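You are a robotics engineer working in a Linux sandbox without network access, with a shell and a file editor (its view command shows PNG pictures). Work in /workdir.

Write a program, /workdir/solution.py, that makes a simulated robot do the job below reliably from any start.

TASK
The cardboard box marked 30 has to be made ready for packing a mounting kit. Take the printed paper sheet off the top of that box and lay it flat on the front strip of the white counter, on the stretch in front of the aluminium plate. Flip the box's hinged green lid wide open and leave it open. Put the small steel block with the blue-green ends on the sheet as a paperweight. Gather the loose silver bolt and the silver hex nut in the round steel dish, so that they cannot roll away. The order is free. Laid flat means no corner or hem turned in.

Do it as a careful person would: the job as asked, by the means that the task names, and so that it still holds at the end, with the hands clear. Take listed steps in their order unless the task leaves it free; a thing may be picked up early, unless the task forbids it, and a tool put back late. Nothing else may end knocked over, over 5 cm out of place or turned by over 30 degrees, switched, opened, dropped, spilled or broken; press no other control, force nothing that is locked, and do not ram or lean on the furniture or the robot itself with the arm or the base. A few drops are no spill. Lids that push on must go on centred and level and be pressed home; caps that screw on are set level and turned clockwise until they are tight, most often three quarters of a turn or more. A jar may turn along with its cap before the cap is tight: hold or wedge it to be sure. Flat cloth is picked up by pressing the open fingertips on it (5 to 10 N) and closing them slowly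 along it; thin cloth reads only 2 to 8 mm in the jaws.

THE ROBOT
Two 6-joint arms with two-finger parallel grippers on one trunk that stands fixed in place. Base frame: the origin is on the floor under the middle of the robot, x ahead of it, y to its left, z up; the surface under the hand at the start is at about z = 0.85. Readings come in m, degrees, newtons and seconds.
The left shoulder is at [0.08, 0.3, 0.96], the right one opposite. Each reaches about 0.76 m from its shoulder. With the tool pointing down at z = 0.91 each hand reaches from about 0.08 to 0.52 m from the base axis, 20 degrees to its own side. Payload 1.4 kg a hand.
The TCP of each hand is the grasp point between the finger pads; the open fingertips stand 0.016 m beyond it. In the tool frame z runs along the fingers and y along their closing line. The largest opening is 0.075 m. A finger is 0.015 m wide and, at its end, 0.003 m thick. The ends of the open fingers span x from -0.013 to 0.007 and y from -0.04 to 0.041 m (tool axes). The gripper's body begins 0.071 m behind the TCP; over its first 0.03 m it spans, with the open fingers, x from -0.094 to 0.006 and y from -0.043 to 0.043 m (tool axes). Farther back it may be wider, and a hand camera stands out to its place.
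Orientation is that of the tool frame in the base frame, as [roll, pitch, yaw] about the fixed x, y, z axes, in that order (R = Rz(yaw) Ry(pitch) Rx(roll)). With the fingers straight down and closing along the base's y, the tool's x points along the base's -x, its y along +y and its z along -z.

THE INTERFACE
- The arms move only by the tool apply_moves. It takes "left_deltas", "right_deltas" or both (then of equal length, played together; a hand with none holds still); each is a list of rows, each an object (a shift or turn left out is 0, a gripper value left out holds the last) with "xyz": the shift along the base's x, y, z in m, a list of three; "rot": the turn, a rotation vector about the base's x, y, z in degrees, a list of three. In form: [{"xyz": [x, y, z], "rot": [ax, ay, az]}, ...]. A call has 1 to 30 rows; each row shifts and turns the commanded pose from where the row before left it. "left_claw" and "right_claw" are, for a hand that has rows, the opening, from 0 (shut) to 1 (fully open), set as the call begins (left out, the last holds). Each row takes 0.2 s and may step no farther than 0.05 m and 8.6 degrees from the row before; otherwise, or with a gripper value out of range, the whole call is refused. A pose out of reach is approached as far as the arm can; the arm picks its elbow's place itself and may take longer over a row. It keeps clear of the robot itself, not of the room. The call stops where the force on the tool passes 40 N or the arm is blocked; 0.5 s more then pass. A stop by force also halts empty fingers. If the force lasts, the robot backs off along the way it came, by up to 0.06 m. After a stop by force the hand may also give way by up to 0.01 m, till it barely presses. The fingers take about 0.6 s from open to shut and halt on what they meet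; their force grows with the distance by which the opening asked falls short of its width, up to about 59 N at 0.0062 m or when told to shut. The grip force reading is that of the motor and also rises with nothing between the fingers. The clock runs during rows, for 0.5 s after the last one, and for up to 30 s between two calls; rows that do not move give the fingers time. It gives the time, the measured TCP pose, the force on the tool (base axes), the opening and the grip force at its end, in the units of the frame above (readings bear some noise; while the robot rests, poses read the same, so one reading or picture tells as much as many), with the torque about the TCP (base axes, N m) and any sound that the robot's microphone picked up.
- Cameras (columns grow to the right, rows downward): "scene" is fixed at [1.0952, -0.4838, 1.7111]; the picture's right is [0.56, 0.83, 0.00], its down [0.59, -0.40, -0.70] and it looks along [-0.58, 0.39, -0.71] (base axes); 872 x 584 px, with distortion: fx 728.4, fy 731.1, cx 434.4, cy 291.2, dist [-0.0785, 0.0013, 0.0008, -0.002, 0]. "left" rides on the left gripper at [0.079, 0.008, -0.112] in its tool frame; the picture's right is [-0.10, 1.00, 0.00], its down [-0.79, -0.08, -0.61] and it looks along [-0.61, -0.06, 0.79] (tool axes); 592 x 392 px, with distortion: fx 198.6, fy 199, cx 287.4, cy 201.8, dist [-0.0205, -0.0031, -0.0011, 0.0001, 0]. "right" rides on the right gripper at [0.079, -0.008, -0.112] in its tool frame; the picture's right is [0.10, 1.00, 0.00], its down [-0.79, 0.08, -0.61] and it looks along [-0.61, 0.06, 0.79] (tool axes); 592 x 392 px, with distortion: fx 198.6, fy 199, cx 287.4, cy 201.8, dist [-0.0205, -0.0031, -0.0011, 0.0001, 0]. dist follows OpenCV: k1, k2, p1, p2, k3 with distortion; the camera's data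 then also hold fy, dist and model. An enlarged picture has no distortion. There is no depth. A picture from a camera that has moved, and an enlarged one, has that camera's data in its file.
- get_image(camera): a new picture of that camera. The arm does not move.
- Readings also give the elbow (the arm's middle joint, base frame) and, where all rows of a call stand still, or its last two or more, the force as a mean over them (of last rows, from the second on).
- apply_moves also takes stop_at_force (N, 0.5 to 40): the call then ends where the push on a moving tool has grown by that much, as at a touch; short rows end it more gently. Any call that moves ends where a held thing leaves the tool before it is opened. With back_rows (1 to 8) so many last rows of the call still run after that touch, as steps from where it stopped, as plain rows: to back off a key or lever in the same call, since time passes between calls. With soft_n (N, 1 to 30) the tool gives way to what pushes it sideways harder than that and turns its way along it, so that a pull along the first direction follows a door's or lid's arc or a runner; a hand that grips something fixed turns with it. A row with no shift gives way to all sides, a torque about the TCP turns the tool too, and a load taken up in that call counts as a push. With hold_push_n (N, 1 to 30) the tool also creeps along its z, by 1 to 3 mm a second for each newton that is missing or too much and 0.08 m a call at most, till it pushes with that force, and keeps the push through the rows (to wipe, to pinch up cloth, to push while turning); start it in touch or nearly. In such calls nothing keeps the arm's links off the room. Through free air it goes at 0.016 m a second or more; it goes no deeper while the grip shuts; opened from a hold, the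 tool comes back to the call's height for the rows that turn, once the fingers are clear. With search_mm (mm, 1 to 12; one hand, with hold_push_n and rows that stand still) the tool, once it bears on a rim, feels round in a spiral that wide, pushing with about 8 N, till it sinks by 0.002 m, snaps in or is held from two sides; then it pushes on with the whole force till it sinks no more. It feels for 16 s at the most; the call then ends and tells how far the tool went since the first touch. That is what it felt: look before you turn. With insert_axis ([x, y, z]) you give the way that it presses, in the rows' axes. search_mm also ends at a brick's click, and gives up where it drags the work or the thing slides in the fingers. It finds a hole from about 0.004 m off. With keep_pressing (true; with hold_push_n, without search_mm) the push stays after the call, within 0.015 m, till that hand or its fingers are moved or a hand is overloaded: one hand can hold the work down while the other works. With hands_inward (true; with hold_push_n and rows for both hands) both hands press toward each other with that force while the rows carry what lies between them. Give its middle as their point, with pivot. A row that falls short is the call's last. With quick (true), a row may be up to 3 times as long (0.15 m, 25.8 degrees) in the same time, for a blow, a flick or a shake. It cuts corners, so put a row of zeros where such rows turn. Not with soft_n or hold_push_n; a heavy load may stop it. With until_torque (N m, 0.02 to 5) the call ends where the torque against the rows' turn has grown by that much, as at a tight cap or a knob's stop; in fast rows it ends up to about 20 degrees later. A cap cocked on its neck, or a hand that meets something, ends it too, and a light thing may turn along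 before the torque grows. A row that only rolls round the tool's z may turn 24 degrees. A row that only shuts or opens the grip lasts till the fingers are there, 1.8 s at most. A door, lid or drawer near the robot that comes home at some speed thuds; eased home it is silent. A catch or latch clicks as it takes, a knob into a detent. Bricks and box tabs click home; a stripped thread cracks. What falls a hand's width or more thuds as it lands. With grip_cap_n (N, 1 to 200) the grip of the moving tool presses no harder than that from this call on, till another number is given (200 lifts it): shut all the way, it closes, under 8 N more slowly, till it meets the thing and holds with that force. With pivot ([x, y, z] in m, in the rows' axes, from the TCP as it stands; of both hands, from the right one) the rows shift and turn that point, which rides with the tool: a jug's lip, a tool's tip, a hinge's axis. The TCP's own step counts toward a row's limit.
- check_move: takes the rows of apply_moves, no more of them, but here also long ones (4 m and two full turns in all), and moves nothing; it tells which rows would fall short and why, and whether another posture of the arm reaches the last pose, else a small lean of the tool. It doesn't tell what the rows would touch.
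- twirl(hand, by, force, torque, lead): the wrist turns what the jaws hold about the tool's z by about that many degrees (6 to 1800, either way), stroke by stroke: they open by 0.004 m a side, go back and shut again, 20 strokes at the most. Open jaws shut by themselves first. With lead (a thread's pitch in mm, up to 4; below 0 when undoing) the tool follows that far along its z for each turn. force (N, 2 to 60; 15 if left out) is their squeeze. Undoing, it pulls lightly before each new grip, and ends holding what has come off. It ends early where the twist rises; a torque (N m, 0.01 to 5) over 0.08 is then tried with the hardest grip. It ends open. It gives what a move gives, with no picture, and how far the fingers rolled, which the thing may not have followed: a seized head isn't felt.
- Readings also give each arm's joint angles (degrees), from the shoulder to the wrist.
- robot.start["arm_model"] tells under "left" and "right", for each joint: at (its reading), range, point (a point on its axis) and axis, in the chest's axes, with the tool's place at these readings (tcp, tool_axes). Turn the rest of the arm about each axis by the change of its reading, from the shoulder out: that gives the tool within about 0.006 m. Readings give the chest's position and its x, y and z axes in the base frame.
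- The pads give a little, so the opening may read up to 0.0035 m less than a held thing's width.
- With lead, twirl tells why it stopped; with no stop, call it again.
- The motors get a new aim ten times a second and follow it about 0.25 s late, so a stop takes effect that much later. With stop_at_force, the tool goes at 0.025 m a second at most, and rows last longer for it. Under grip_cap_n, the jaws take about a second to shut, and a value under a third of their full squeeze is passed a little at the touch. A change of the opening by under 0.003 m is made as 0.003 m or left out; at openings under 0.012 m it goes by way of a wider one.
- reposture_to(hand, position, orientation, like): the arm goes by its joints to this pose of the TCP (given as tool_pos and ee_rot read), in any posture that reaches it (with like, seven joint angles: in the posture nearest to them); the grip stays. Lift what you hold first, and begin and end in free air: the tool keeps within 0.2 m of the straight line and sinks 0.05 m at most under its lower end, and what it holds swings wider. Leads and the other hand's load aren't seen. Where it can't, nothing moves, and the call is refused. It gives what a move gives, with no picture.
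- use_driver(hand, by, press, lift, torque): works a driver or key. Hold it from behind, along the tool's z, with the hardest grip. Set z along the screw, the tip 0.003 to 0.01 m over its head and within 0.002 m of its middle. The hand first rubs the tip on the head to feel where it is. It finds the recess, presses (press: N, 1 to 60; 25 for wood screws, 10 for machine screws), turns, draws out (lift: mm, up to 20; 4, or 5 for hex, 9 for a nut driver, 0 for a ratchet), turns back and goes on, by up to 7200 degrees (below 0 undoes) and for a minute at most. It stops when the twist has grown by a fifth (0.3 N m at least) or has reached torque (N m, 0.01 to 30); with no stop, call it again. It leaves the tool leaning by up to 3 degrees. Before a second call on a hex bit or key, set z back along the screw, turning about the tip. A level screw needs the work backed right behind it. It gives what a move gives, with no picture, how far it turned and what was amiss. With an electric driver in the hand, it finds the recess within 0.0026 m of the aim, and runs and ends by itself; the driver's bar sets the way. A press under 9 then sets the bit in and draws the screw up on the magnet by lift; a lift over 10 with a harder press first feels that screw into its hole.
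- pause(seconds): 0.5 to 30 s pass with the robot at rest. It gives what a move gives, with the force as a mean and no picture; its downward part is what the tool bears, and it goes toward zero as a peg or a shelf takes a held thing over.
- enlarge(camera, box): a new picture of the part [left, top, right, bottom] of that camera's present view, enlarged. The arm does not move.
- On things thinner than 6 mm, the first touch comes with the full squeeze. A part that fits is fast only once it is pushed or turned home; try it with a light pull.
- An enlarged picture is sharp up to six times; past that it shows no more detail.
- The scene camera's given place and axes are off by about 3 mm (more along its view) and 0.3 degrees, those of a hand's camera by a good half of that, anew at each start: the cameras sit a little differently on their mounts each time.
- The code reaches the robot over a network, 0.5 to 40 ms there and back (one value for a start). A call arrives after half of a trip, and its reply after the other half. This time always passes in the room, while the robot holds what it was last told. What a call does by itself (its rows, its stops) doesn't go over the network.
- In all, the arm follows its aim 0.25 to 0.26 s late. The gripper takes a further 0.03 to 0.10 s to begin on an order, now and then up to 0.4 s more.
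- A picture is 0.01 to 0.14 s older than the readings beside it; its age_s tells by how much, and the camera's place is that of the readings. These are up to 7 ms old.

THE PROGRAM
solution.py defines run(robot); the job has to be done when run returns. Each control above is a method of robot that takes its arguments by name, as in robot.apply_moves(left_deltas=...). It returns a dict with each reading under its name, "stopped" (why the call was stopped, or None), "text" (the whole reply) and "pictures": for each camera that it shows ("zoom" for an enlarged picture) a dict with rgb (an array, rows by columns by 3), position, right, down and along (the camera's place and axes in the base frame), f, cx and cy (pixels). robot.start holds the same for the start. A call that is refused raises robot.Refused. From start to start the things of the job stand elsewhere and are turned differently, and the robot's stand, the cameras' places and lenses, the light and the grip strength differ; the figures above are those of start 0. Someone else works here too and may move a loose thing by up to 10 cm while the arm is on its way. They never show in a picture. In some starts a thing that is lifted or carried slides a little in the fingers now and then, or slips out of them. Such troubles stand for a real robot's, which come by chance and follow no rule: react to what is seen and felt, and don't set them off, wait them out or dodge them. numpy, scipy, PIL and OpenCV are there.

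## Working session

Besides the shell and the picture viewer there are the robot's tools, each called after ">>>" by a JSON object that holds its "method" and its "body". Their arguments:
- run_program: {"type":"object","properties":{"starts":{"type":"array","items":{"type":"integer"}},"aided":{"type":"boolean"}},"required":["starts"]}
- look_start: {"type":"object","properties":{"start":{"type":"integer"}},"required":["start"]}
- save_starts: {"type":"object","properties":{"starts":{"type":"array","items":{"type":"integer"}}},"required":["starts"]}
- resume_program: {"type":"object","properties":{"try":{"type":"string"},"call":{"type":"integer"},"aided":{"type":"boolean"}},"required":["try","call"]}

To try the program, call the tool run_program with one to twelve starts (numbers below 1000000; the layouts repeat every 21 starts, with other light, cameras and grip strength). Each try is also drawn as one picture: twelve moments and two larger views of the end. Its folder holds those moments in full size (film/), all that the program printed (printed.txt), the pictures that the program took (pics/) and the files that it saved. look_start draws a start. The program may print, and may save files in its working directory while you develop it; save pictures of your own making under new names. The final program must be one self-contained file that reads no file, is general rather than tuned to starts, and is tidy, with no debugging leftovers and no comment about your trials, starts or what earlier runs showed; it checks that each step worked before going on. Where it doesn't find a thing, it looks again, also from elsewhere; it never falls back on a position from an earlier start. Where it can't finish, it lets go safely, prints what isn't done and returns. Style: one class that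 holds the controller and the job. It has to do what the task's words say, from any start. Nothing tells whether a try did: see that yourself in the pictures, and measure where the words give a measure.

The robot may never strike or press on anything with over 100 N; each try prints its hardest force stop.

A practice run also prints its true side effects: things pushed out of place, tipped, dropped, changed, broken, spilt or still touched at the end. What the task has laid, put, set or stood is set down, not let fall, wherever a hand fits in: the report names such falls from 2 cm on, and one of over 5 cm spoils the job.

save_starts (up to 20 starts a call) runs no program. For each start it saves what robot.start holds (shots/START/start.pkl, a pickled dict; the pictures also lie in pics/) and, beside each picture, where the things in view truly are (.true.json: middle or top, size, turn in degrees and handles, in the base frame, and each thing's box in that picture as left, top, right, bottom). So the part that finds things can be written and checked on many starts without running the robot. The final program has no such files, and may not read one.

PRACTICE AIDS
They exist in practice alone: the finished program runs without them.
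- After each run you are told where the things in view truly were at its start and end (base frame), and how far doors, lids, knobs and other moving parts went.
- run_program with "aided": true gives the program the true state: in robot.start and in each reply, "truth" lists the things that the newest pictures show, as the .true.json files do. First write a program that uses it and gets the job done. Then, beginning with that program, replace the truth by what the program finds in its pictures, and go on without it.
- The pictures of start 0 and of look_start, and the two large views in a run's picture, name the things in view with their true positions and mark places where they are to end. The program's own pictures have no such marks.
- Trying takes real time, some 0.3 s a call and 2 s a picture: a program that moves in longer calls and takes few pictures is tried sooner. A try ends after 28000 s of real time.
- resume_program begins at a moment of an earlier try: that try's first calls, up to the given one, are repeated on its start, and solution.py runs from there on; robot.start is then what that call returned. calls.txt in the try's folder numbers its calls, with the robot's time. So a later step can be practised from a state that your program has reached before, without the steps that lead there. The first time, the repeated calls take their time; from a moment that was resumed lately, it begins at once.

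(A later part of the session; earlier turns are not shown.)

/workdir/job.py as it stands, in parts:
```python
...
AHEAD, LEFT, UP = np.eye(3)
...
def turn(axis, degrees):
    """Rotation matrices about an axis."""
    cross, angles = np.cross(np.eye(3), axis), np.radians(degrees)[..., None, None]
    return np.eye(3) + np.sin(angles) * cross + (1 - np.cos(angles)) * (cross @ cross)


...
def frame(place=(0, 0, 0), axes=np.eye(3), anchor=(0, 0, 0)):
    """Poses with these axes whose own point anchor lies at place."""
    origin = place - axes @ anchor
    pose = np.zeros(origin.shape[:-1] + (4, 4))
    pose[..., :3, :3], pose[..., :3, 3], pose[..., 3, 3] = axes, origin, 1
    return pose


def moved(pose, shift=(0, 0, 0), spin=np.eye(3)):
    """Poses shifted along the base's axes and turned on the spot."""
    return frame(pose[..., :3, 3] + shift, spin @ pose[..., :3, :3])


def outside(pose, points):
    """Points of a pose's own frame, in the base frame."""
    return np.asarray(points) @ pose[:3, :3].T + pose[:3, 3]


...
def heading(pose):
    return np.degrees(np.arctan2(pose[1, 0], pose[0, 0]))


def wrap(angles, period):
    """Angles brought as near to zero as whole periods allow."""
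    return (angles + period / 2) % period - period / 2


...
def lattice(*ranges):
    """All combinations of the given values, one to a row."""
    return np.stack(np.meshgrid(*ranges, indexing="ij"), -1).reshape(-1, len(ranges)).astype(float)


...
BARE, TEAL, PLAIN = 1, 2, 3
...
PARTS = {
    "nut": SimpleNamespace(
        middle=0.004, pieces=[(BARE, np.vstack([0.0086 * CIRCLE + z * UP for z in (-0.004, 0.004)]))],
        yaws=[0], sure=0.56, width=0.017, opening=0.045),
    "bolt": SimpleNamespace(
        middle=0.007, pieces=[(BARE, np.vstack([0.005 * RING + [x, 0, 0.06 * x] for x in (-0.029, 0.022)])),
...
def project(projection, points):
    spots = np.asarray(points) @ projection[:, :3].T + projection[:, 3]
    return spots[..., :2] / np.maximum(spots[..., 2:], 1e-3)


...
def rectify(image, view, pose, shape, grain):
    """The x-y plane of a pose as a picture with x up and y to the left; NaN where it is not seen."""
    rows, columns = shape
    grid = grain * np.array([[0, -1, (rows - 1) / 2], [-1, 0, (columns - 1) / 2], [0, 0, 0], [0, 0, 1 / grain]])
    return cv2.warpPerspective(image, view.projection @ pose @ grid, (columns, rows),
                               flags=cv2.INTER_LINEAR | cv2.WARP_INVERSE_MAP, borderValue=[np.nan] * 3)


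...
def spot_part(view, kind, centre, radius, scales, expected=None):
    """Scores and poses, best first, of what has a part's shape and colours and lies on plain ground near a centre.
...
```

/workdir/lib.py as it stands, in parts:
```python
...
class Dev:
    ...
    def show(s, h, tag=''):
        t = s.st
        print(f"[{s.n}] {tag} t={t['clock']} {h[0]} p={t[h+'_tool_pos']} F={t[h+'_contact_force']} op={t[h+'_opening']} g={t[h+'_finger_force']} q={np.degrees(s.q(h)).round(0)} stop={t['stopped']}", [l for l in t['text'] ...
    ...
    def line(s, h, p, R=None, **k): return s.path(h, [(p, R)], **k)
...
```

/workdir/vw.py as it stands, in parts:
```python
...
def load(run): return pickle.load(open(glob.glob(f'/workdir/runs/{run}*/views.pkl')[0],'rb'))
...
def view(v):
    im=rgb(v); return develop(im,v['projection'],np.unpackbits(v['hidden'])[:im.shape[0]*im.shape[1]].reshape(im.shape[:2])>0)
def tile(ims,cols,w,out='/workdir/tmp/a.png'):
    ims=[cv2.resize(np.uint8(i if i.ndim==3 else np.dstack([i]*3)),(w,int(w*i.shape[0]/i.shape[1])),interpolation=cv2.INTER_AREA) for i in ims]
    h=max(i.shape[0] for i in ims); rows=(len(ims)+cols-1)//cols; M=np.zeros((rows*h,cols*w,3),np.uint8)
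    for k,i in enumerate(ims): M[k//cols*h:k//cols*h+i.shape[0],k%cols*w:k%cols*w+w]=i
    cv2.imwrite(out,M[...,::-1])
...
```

View /workdir/tmp/a.png

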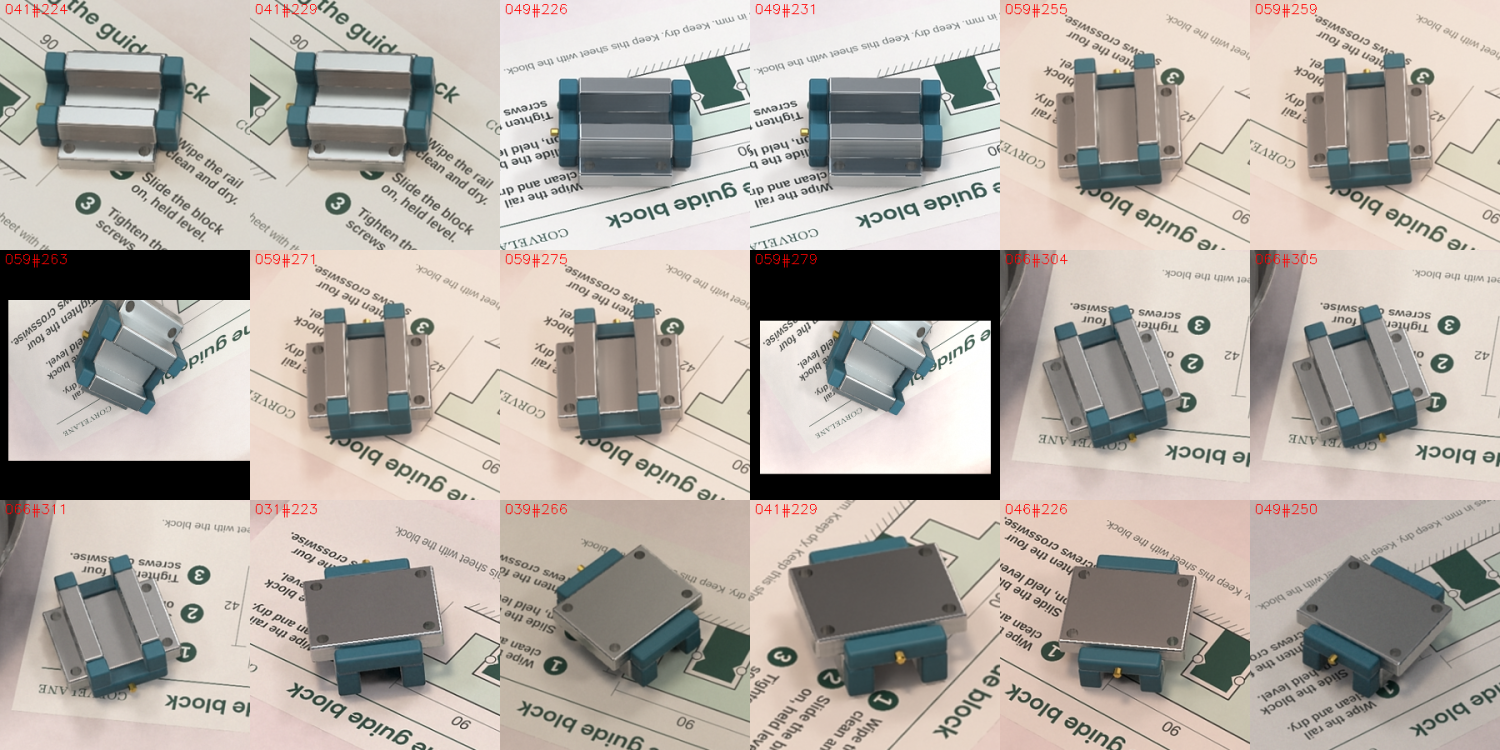

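```bash
cd /workdir && ls runs/059_start157 runs/066_start145 runs/049_start126; cat runs/049_start126/printed.txt | head
```

```text
runs/049_start126:
calls.txt
film
film.png
log.txt
pics
printed.txt
solution.py
views.pkl

runs/059_start157:
calls.txt
film
film.png
log.txt
pics
printed.txt
solution.py
views.pkl

runs/066_start145:
calls.txt
cyc.txt
film
film.png
log.txt
pics
printed.txt
solution.py
views.pkl
#231 The job is done.
```

```bash
cd /workdir && cat > t_top.py <<'E'
import pickle,vw,numpy as np,cv2
from job import *
V=pickle.load(open('tmp/block_views.pkl','rb'))
up=[v for v in V if v['tilt']>20 and v['camera']=='scene']
ok=[v for v in V if v['tilt']<=20 and v['camera']=='scene' and v['on']][::20][:5]
S=[up[0],up[2],up[4],up[-1]]+ok[:4]
pickle.dump(S,open('tmp/few.pkl','wb'))
for v in S: print(v['truth']['block'])
E
python3 t_top.py; cat > t_ov.py <<'E'
import pickle,vw,numpy as np,cv2,itertools
from job import *
S=pickle.load(open('tmp/few.pkl','rb'))
def box(xs,ys,zs): return lattice(xs,ys,zs)/1000
P=[(BARE,box([-16.5,16.5],[-23.5,23.5],[13,19.5]))]+[(BARE,box([-16.5,16.5],[s*7.5,s*16],[0,13])) for s in (-1,1)]
for e in (-1,1):
    P+=[(TEAL,box([e*16.5,e*23.5],[-16,16],[10,17]))]+[(TEAL,box([e*16.5,e*23.5],[s*7.5,s*16],[0,10])) for s in (-1,1)]
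ims=[]
for v in S:
    im=vw.rgb(v); t=v['truth']['block']; view=vw.view(v)
    best=None
    R0=turn(AHEAD,t.get('tilt',0))
    tint=view.tint; teal=np.nan_to_num(np.clip((tint[...,1:].min(2)-tint[...,0]-0.25)/0.2,0,1))
    def draw(pose):
        d=np.zeros(im.shape[:2],np.uint8)
        for look,p in sorted(P,key=lambda e:-np.linalg.norm(outside(pose,e[1]).mean(0)-view.eye)):
            cv2.fillConvexPoly(d,cv2.convexHull(np.int32(project(view.projection,outside(pose,p)))),look)
        return d
    def pose_of(q): return frame(np.array(t['centre'])+[q[0],q[1],0],turn(UP,q[2])@R0,[0,0,0.00975])
    def sc(q):
        d=draw(pose_of(q))==TEAL; return (teal*d).sum()/d.sum()
    f=spot_part(view,'block',np.array([*t['centre'][:2],.85]),0.03,[1])[0][1]
    q=np.array([*(f[:2,3]-t['centre'][:2]),heading(f)]); s=sc(q); rng=np.random.default_rng(0)
    for i in range(500):
        r=q+rng.normal(size=3)*[.002,.002,3]*(1-i/520); x=sc(r)
        if x>s: s,q=x,r
    pose=pose_of(q); print(v['run'],round(s,2),np.round(q,4),t['yaw'])
    o=im.copy()
    for look,p in P:
        u=project(view.projection,outside(pose,p))
        for a,b in itertools.combinations(range(8),2):
            if bin(a^b).count('1')==1: cv2.line(o,tuple(np.int32(u[a])),tuple(np.int32(u[b])),(255,0,0) if look==BARE else (255,255,0),1)
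    c=project(view.projection,pose[:3,3]+(0.01 if t.get('tilt',0)<20 else -0.01)*UP); k=np.linalg.norm(project(view.projection,pose[:3,3]+[0,0.04,0])-project(view.projection,pose[:3,3]))
    ims.append(cv2.warpAffine(o,np.array([[1,0,k-c[0]],[0,1,k-c[1]]])*190/k,(380,380)))
vw.tile(ims,4,380)
E
python3 t_ov.py
```

```text
{'name': 'small sample block', 'centre': [0.492, 0.06, 0.86], 'size': [0.05, 0.047, 0.019], 'yaw': 126.0, 'tilt': 180, 'foot_top_z': [0.85, 0.869]}
{'name': 'small sample block', 'centre': [0.425, 0.02, 0.86], 'size': [0.05, 0.047, 0.019], 'yaw': -115.0, 'tilt': 180, 'foot_top_z': [0.85, 0.869]}
{'name': 'small sample block', 'centre': [0.496, 0.1, 0.86], 'size': [0.05, 0.047, 0.019], 'yaw': -146.0, 'tilt': 180, 'foot_top_z': [0.85, 0.869]}
{'name': 'small sample block', 'centre': [0.463, -0.037, 0.86], 'size': [0.05, 0.047, 0.019], 'yaw': 36.0, 'tilt': 180, 'foot_top_z': [0.85, 0.869]}
{'name': 'small sample block', 'centre': [0.489, 0.11, 0.86], 'size': [0.05, 0.047, 0.019], 'yaw': -137.0, 'tilt': 0, 'foot_top_z': [0.85, 0.869]}
{'name': 'small sample block', 'centre': [0.416, 0.036, 0.86], 'size': [0.05, 0.047, 0.019], 'yaw': -113.0, 'tilt': 0, 'foot_top_z': [0.85, 0.869]}
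{'name': 'small sample block', 'centre': [0.475, 0.066, 0.86], 'size': [0.05, 0.047, 0.019], 'yaw': -43.0, 'tilt': 0, 'foot_top_z': [0.85, 0.869]}
{'name': 'small sample block', 'centre': [0.423, 0.016, 0.86], 'size': [0.05, 0.047, 0.019], 'yaw': 28.0, 'tilt': 0, 'foot_top_z': [0.85, 0.869]}
041_start102 0.51 [4.500000e-03 1.030000e-02 1.279609e+02] 126.0
049_start126 0.64 [-8.00000e-04  2.00000e-04  6.76139e+01] -115.0
059_start157 0.28 [ 3.00000e-04 -2.90000e-03  3.43148e+01] -146.0
066_start145 0.47 [ 2.200e-03 -4.300e-03  3.531e+01] 36.0
031_start10 0.7 [-9.00000e-04 -4.00000e-04  4.21081e+01] -137.0
039_start42 0.74 [-5.00000e-03 -1.00000e-03  6.76153e+01] -113.0
041_start123 0.67 [-2.600000e-03  4.900000e-03  1.375281e+02] -43.0
046_start119 0.67 [-2.30000e-03 -1.00000e-04  2.79448e+01] 28.0
```

View /workdir/tmp/a.png

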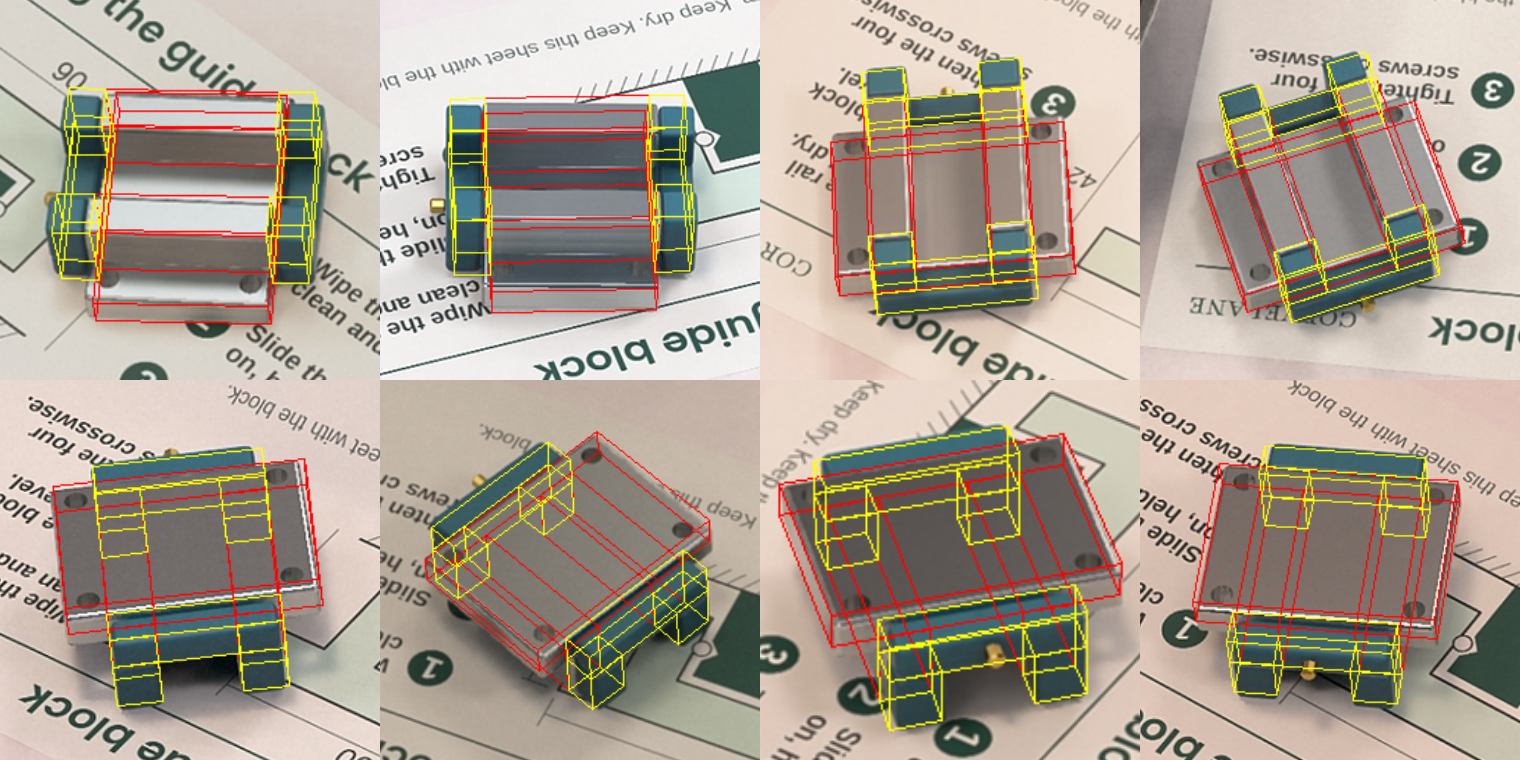

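```bash
cd /workdir && cat > t_roll.py <<'E'
import pickle,vw,numpy as np,cv2,time,sys
from job import *
BOXES=[lattice(*r)/1000 for r in [([-16.5,16.5],[-23.5,23.5],[12.5,19.5])]
   +[([-16.5,16.5],[7.5*s,16*s],[0,12.5]) for s in (-1,1)]
   +[([16.5*e,23.5*e],[-16,16],[10,18]) for e in (-1,1)]
   +[([16.5*e,23.5*e],[7.5*s,16*s],[0,10]) for e in (-1,1) for s in (-1,1)]]
def posture(view,centre,radius,show=None):
    grain,size=0.0007,121
    level=frame(centre+0.01*UP); span=2*int(radius/grain)+size
    seen=np.nan_to_num(rectify(view.edges,view,level,(2*span,2*span),grain/2))
    seen=cv2.resize(seen,(span,span),interpolation=cv2.INTER_AREA)
    seen=cv2.dilate(seen,np.ones((2,2)))
    eye=view.eye-level[:3,3]; out={}
    for roll in (0,55,180):
        best=(-1,)
        for yaw in range(0,360 if roll==55 else 180,4):
            pieces=(np.array(BOXES)-0.01*UP)@(turn(UP,yaw)@turn(AHEAD,roll)).T
            pieces=pieces-(pieces[...,2].min()+0.01)*UP-eye
            drawn=np.zeros((size,size),np.uint8)
            for rays in sorted(pieces,key=lambda r:-np.linalg.norm(r.mean(0))):
                px=np.int32(8*(size//2-(eye-rays*eye[2]/rays[:,2:])[:,1::-1]/grain)+.5)
                hull=cv2.convexHull(px); near=np.linalg.norm(rays,axis=1).argmin()
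                cv2.fillConvexPoly(drawn,hull,1,shift=3)
                cv2.polylines(drawn,[hull,*px[[[near,near^b] for b in (1,2,4)]]],True,2,shift=3)
            line=drawn==2; plain=(drawn==1)&(cv2.distanceTransform(np.uint8(~line),cv2.DIST_L2,3)>2)
            model=np.float32(line/line.sum()-plain/plain.sum())
            m=cv2.matchTemplate(seen,model,cv2.TM_CCORR)
            if m.max()>best[0]: best=(m.max(),yaw,np.unravel_index(m.argmax(),m.shape),drawn)
        out[roll]=best
    if show is not None:
        b=max(out.values(),key=lambda e:e[0]); r,c=b[2]; show.append(np.hstack([255*seen[r:r+size,c:c+size],b[3]*120]))
    return out
if __name__=='__main__':
    V=[v for v in pickle.load(open('tmp/block_views.pkl','rb')) if v['camera']=='scene']
    pickle.dump(V,open('tmp/block_scene.pkl','wb'))
    res=[];show=[]
    for k,v in enumerate(V):
        if v['tilt']<20 and k%3: continue
        t=time.time(); o=posture(vw.view(v),np.array([*v['centre'][:2],.85]),v['search'],show if v['tilt']>20 or k%24==0 else None)
        res.append((v['tilt'],v['on'],o[0][0],o[55][0],o[180][0]))
        if v['tilt']>20 or o[0][0]<max(o[55][0],o[180][0])+.05: print(v['run'],v['n'],np.round(res[-1],2),round(time.time()-t,2))
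    r=np.array(res); u=r[r[:,0]<20]; print(len(u),np.percentile(u[:,2],[0,10,50]),np.percentile(u[:,2]-u[:,3:].max(1),[0,10,50]))
    vw.tile(show[:20],5,300)
E
python3 t_roll.py
```

```text
031_start14 221 [0.   1.   0.51 0.54 0.37] 0.33
041_start102 224 [180.     1.     0.31   0.43   0.38] 0.34
041_start102 229 [180.     1.     0.33   0.43   0.38] 0.34
047_start110 173 [0.   0.   0.51 0.48 0.39] 0.34
049_start126 226 [180.     1.     0.31   0.38   0.34] 0.34
049_start126 231 [180.     1.     0.32   0.34   0.36] 0.36
049_start130 109 [0.   0.   0.42 0.45 0.3 ] 0.31
059_start157 255 [180.     1.     0.36   0.34   0.59] 0.33
059_start157 259 [180.     1.     0.39   0.34   0.6 ] 0.3
059_start157 271 [180.     1.     0.37   0.33   0.6 ] 0.33
059_start157 275 [180.     1.     0.37   0.33   0.59] 0.29
066_start145 304 [180.     1.     0.34   0.33   0.59] 0.29
066_start145 305 [180.     1.     0.33   0.33   0.57] 0.29
066_start145 311 [180.     1.     0.35   0.35   0.58] 0.34
97 [0.42043632 0.52996019 0.62394011] [-0.0356071   0.11052107  0.25643796]
```

View /workdir/tmp/a.png

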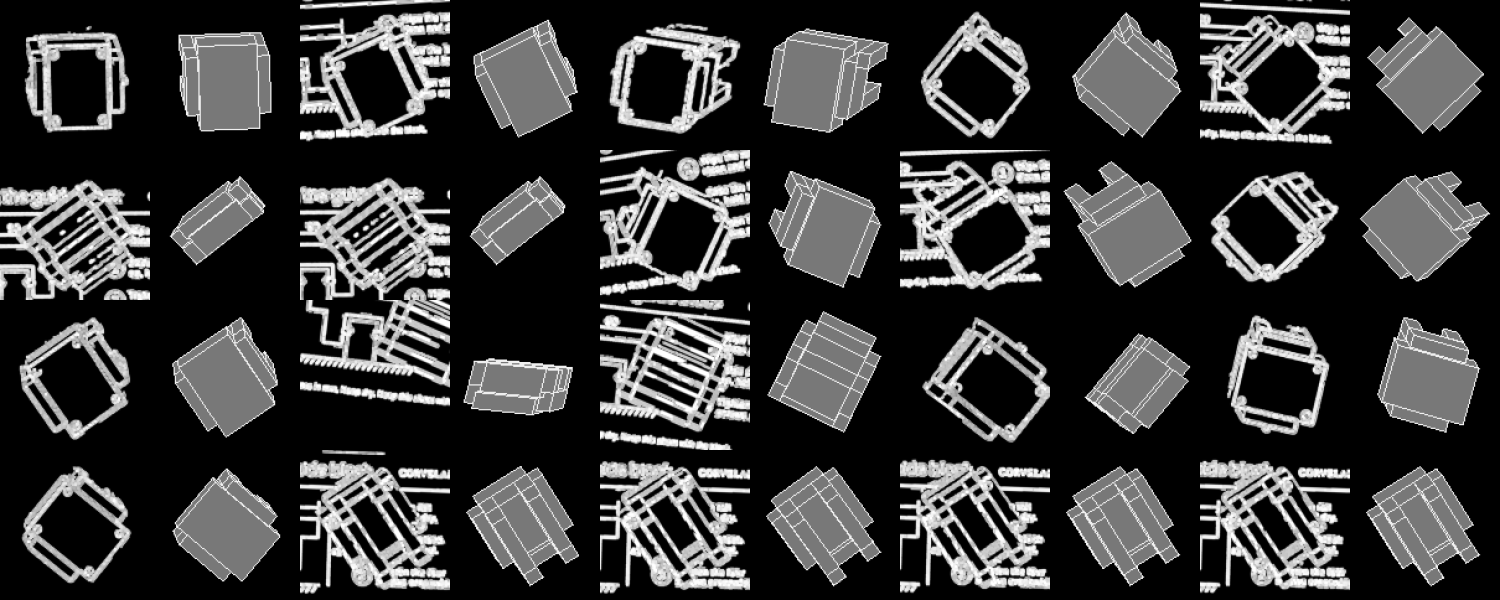

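```bash
cd /workdir && cat > t_roll2.py <<'E'
import pickle,vw,numpy as np,cv2,time,sys,copy,job
from job import *
V=pickle.load(open('tmp/block_views.pkl','rb'))
base=PARTS['block'].pieces
def L(*r): return lattice(*r)/1000
flipA=[(l,p@turn(AHEAD,180)) for l,p in base]
flipB=[(BARE,L([-16.5,16.5],[-23.5,23.5],[-10,-3])),(BARE,L([-16.5,16.5],[-16,16],[-3,9]))]+[(TEAL,L([16.5*e,23.5*e],ys,zs)) for e in (-1,1) for ys,zs in (([-16,16],[-8,0]),([-16,-7.5],[0,9]),([7.5,16],[0,9]))]
def top(view,pose):
    t=rectify(view.edges,view,moved(pose,0.019*UP),(36,52),0.0005)
    return np.nanmean(t)
res=[]
for k,v in enumerate(V):
    if v['tilt']<20 and v['camera']!='scene': continue
    view=vw.view(v); c=np.array([*v['centre'][:2],.85]); o=[]
    for P in (base,flipA,flipB):
        PARTS['block'].pieces=P
        f=spot_part(view,'block',c,v['search'],[1] if v['camera']=='scene' else [0.86,0.93,1,1.08,1.16])
        o.append(f[0] if f else (0,np.eye(4)))
    t=v['truth']['block']
    row=[v['tilt'],v['on']]+[s for s,p in o]+[top(view,o[0][1])]
    if v['camera']=='scene': res.append(row)
    if v['tilt']>20 or not row[-1]<0.03: print(v['run'],v['n'],v['camera'],np.round(row,2),[(np.round(1000*(p[:2,3]-t['centre'][:2])).tolist(),int(wrap(heading(p)-t['yaw'],180))) for s,p in o])
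r=np.array(res); u=r[r[:,0]<20]; print(len(u),np.percentile(u[:,2],[0,10,50]),np.percentile(u[:,2]-u[:,4],[0,10,50]),np.nanpercentile(u[:,5],[50,90,99,100]))
E
python3 t_roll2.py
```

```text
041_start102 224 scene [180.     1.     0.54   0.53   0.54   0.18] [([4.0, 10.0], 2), ([5.0, 11.0], 2), ([5.0, 11.0], 2)]
041_start102 229 scene [180.     1.     0.53   0.53   0.54   0.19] [([4.0, 10.0], 2), ([4.0, 10.0], 2), ([5.0, 11.0], 2)]
049_start126 226 scene [180.     1.     0.54   0.57   0.56   0.29] [([1.0, -1.0], -1), ([1.0, -1.0], -1), ([-1.0, -0.0], 3)]
049_start126 231 scene [180.     1.     0.56   0.6    0.58   0.26] [([1.0, -1.0], 3), ([1.0, -1.0], -1), ([-1.0, -0.0], 3)]
059_start157 255 scene [1.8e+02 1.0e+00 4.0e-01 3.7e-01 4.1e-01 1.7e-01] [([-1.0, -4.0], 2), ([-0.0, -3.0], 2), ([-0.0, -4.0], 2)]
059_start157 259 scene [1.8e+02 1.0e+00 3.8e-01 3.6e-01 4.0e-01 1.7e-01] [([-1.0, -5.0], 2), ([-1.0, -4.0], 2), ([-1.0, -4.0], 2)]
059_start157 263 left [1.8e+02 1.0e+00 5.8e-01 5.9e-01 6.6e-01 1.4e-01] [([-4.0, 3.0], -2), ([-5.0, 4.0], -2), ([-4.0, 3.0], -2)]
059_start157 271 scene [180.     1.     0.38   0.36   0.4    0.18] [([-1.0, -4.0], 2), ([-0.0, -3.0], 2), ([-0.0, -4.0], 2)]
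059_start157 275 scene [1.8e+02 1.0e+00 3.9e-01 3.6e-01 4.0e-01 1.7e-01] [([-1.0, -4.0], 2), ([-0.0, -4.0], 2), ([-0.0, -4.0], 2)]
059_start157 279 left [1.8e+02 1.0e+00 5.2e-01 5.2e-01 5.7e-01 1.3e-01] [([-3.0, 3.0], -2), ([-3.0, 2.0], -2), ([-3.0, 2.0], 2)]
066_start145 304 scene [1.8e+02 1.0e+00 5.3e-01 5.0e-01 5.7e-01 1.7e-01] [([1.0, -6.0], 0), ([2.0, -4.0], 0), ([2.0, -4.0], 0)]
066_start145 305 scene [1.8e+02 1.0e+00 5.2e-01 4.9e-01 5.6e-01 1.7e-01] [([1.0, -6.0], 0), ([2.0, -5.0], 0), ([2.0, -5.0], 0)]
066_start145 311 scene [1.8e+02 1.0e+00 5.4e-01 5.1e-01 5.7e-01 1.6e-01] [([1.0, -6.0], 0), ([2.0, -4.0], 0), ([2.0, -4.0], 0)]
290 [0.47269541 0.54934897 0.6909579 ] [-0.02028483  0.03495779  0.07741871] [0.00000000e+00 0.00000000e+00 4.49005220e-08 3.10374284e-03]
```

```bash
cd /workdir && cat t_plan.py | head -50; cat cyc2.py | head -40; python3 -c "
import pickle; s=pickle.load(open('tmp/start145.pkl','rb')); print(s['arm_model']['left']['range'])"
```

```text
import pickle,json,time,sys,glob
from types import SimpleNamespace
import job; from job import *
from devjob import NAMES,mm
def make(n):
    st=pickle.load(open(f'shots/{n}/start.pkl','rb')); j=Job(SimpleNamespace(start=st))
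    T={}
    for f in glob.glob(f'shots/{n}/pics/*.true.json')+glob.glob(f'shots/{n}/*.true.json'):
        d=json.load(open(f)); 
        for t in (d if isinstance(d,list) else d.get('things',[])): T[t['name']]=t
    for k,z in (('nut',COUNTER),('bolt',COUNTER),('block',COUNTER),('dish',RIM),('sheet',BOX_TOP)):
        if NAMES[k] in T: t=T[NAMES[k]]; j.things[k]=frame([*t['centre'][:2],z],turn(UP,t.get('yaw',0) if k!='sheet' else 0))
    j.things['box']=j.bench=j.things['sheet']
    return j
if __name__=='__main__':
  for n in (0,3,4,5,6,7,8,9,10,11,12,14,15,16,18,19):
    j=make(n); out=f'{n} box{mm(j.bench[:2,3])} dish{mm(j.things["dish"][:2,3])}'; t0=time.time()
    for k in ('bolt','nut'):
        if k not in j.things: out+=' no '+k; continue
        offsets = np.vstack([[0, 0, 0], 0.016 * CIRCLE[::3], *[0.024 * CIRCLE[::3]] * (k == "nut")])
        goals=np.column_stack([[*j.things["dish"][:2, 3], DISH_FLOOR] + offsets, 600 * np.linalg.norm(offsets, axis=1)])
        try:
            cc,h,g=j.plan_grasp(k,goals); c,d=j.plan_drops(h,k,g[None],goals)
            out+=f' | {k}{mm(g[:2,3])} {h[0]} tilt{np.degrees(np.arccos(-g[2,2])):.0f} lean{np.degrees(np.arcsin(g[2,1])):.0f} room{1000*j.room(g,PARTS[k].opening,[k]):.0f} c{cc:.0f} off{1000*apart(d[0],j.things["dish"]):.0f}'
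            j.things[k]=frame([*(outside(d[0],PINCH)+.016*turn(UP,heading(d[0]))[:,1])[:2],DISH_FLOOR],turn(UP,heading(d[0])))
        except RuntimeError as e: out+=f' | {e}'
    h=j.box_hand(); j.things['sheet']=moved(j.things['sheet'],spin=turn(UP,10)); c,l,sh=j.plan_layout(h); ctr=sh[:3,3]; out+=f' | lay {h[0]} {c:.0f} {mm(ctr[:2]-j.bench[:2,3])} yaw{heading(sh):.0f} p{np.degrees(np.arccos(-l[2,2])):.0f} jut{mm(j.jut(sh))}'
    if 'block' in j.things:
        try:
            cc,h,g=j.plan_grasp('block',np.array([[*ctr[:2],COUNTER+.005,0]])); out+=f' | block{mm(g[:2,3])} {h[0]} tilt{np.degrees(np.arccos(-g[2,2])):.0f}'
        except RuntimeError as e: out+=f' | {e}'
    print(out,f'{time.time()-t0:.1f}s')
import numpy as np,time
def mm(v): return ' '.join(f'{x*1000:.0f}' for x in np.ravel(v))
class C:
    def __init__(s,robot,H='left',seed=1):
        s.robot=robot; s.H=H; s.r=robot.start; s.rng=np.random.default_rng(seed); s.T=None; s.note()
        s.home=s.blk()[0]; s.off=s.home-s.pos(); s.rot=np.zeros(3); s.w=s.op(); s.f=open('cyc.txt','w'); s.yaw0=s.blk()[1]; s.dz=0; s.t0=time.time()
    def note(s):
        for t in s.r.get('truth',[]):
            if 'sample' in t['name']: s.T=t
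            if 'printed' in t['name']: s.S=t
    def blk(s): return np.array(s.T['centre']),s.T['yaw'],s.T['tilt']
    def pos(s): return np.array(s.r[s.H+'_tool_pos'])
    def op(s): return s.r[s.H+'_opening']
    def go(s,rows,claw,**k):
        rows=[{'xyz':list(map(float,x[0])),'rot':list(map(float,x[1]))} if isinstance(x,tuple) else {'xyz':[0.,0.,float(x)]} for x in rows]
        s.r=s.robot.apply_moves(**{s.H+'_deltas':rows,s.H+'_claw':float(np.clip(claw/0.075,0,1))},**k); s.note(); return s.r
    def recover(s):
        s.go([0,0,0.02,0.02],0.075)
        for k in range(2):
            e=(s.blk()[0]-s.off-s.pos())*[1,1,0]; dy=(s.blk()[1]-s.yaw0+45)%90-45; n=int(max(np.linalg.norm(e)/0.02,abs(dy)/7))+1
            s.go([(e/n,[0,0,dy/n])]*n,0.075); s.yaw0+=dy
        e=s.home[2]-s.off[2]-s.pos()[2]
        s.go([e/2-0.003]*2+[0,0.005],0.075)
    def centre(s,up=0):
        e=(s.blk()[0]-s.off-s.pos())*[1,1,0]
        if np.linalg.norm(e)>0.012 or abs((s.blk()[1]-s.yaw0+45)%90-45)>12 or 5<s.blk()[2]<175: return s.recover()
        if up or np.linalg.norm(e)>0.003: s.go([(np.clip(e,-0.008,0.008)+[0,0,up],[0,0,0])],s.op())
    def lift(s,tail,claw=0,**k):
        new=s.rng.uniform(-1,1,3)*[2,2,0.5]; d=(new-s.rot)/2; s.rot=new
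        back=np.clip((s.home-s.blk()[0])*[1,1,0],-0.008,0.008)/2
        s.go([0,0,0]+[([back[0],back[1],0.014],d)]*2+tail,claw,**k)
    def run(s,variants,N,limit=2400):
        out={v.__name__:'' for v in variants}
        lost=0
        for i in range(N):
            v=variants[i%len(variants)]; up=v(s,'hold'); a=s.blk(); wa=s.op(); pa=s.pos()
            if wa<0.042 or s.r['stopped']:
                out[v.__name__]+='L'; print(i,'lost',wa,s.r['stopped'],file=s.f,flush=True); s.recover(); lost+=1
                if lost>3: break
                continue
[[-148.0, 173.0], [-88.0, 118.0], [0.0, 0.0], [2.0, 175.0], [-88.0, 88.0], [2.0, 178.0], [-118.0, 118.0]]
```

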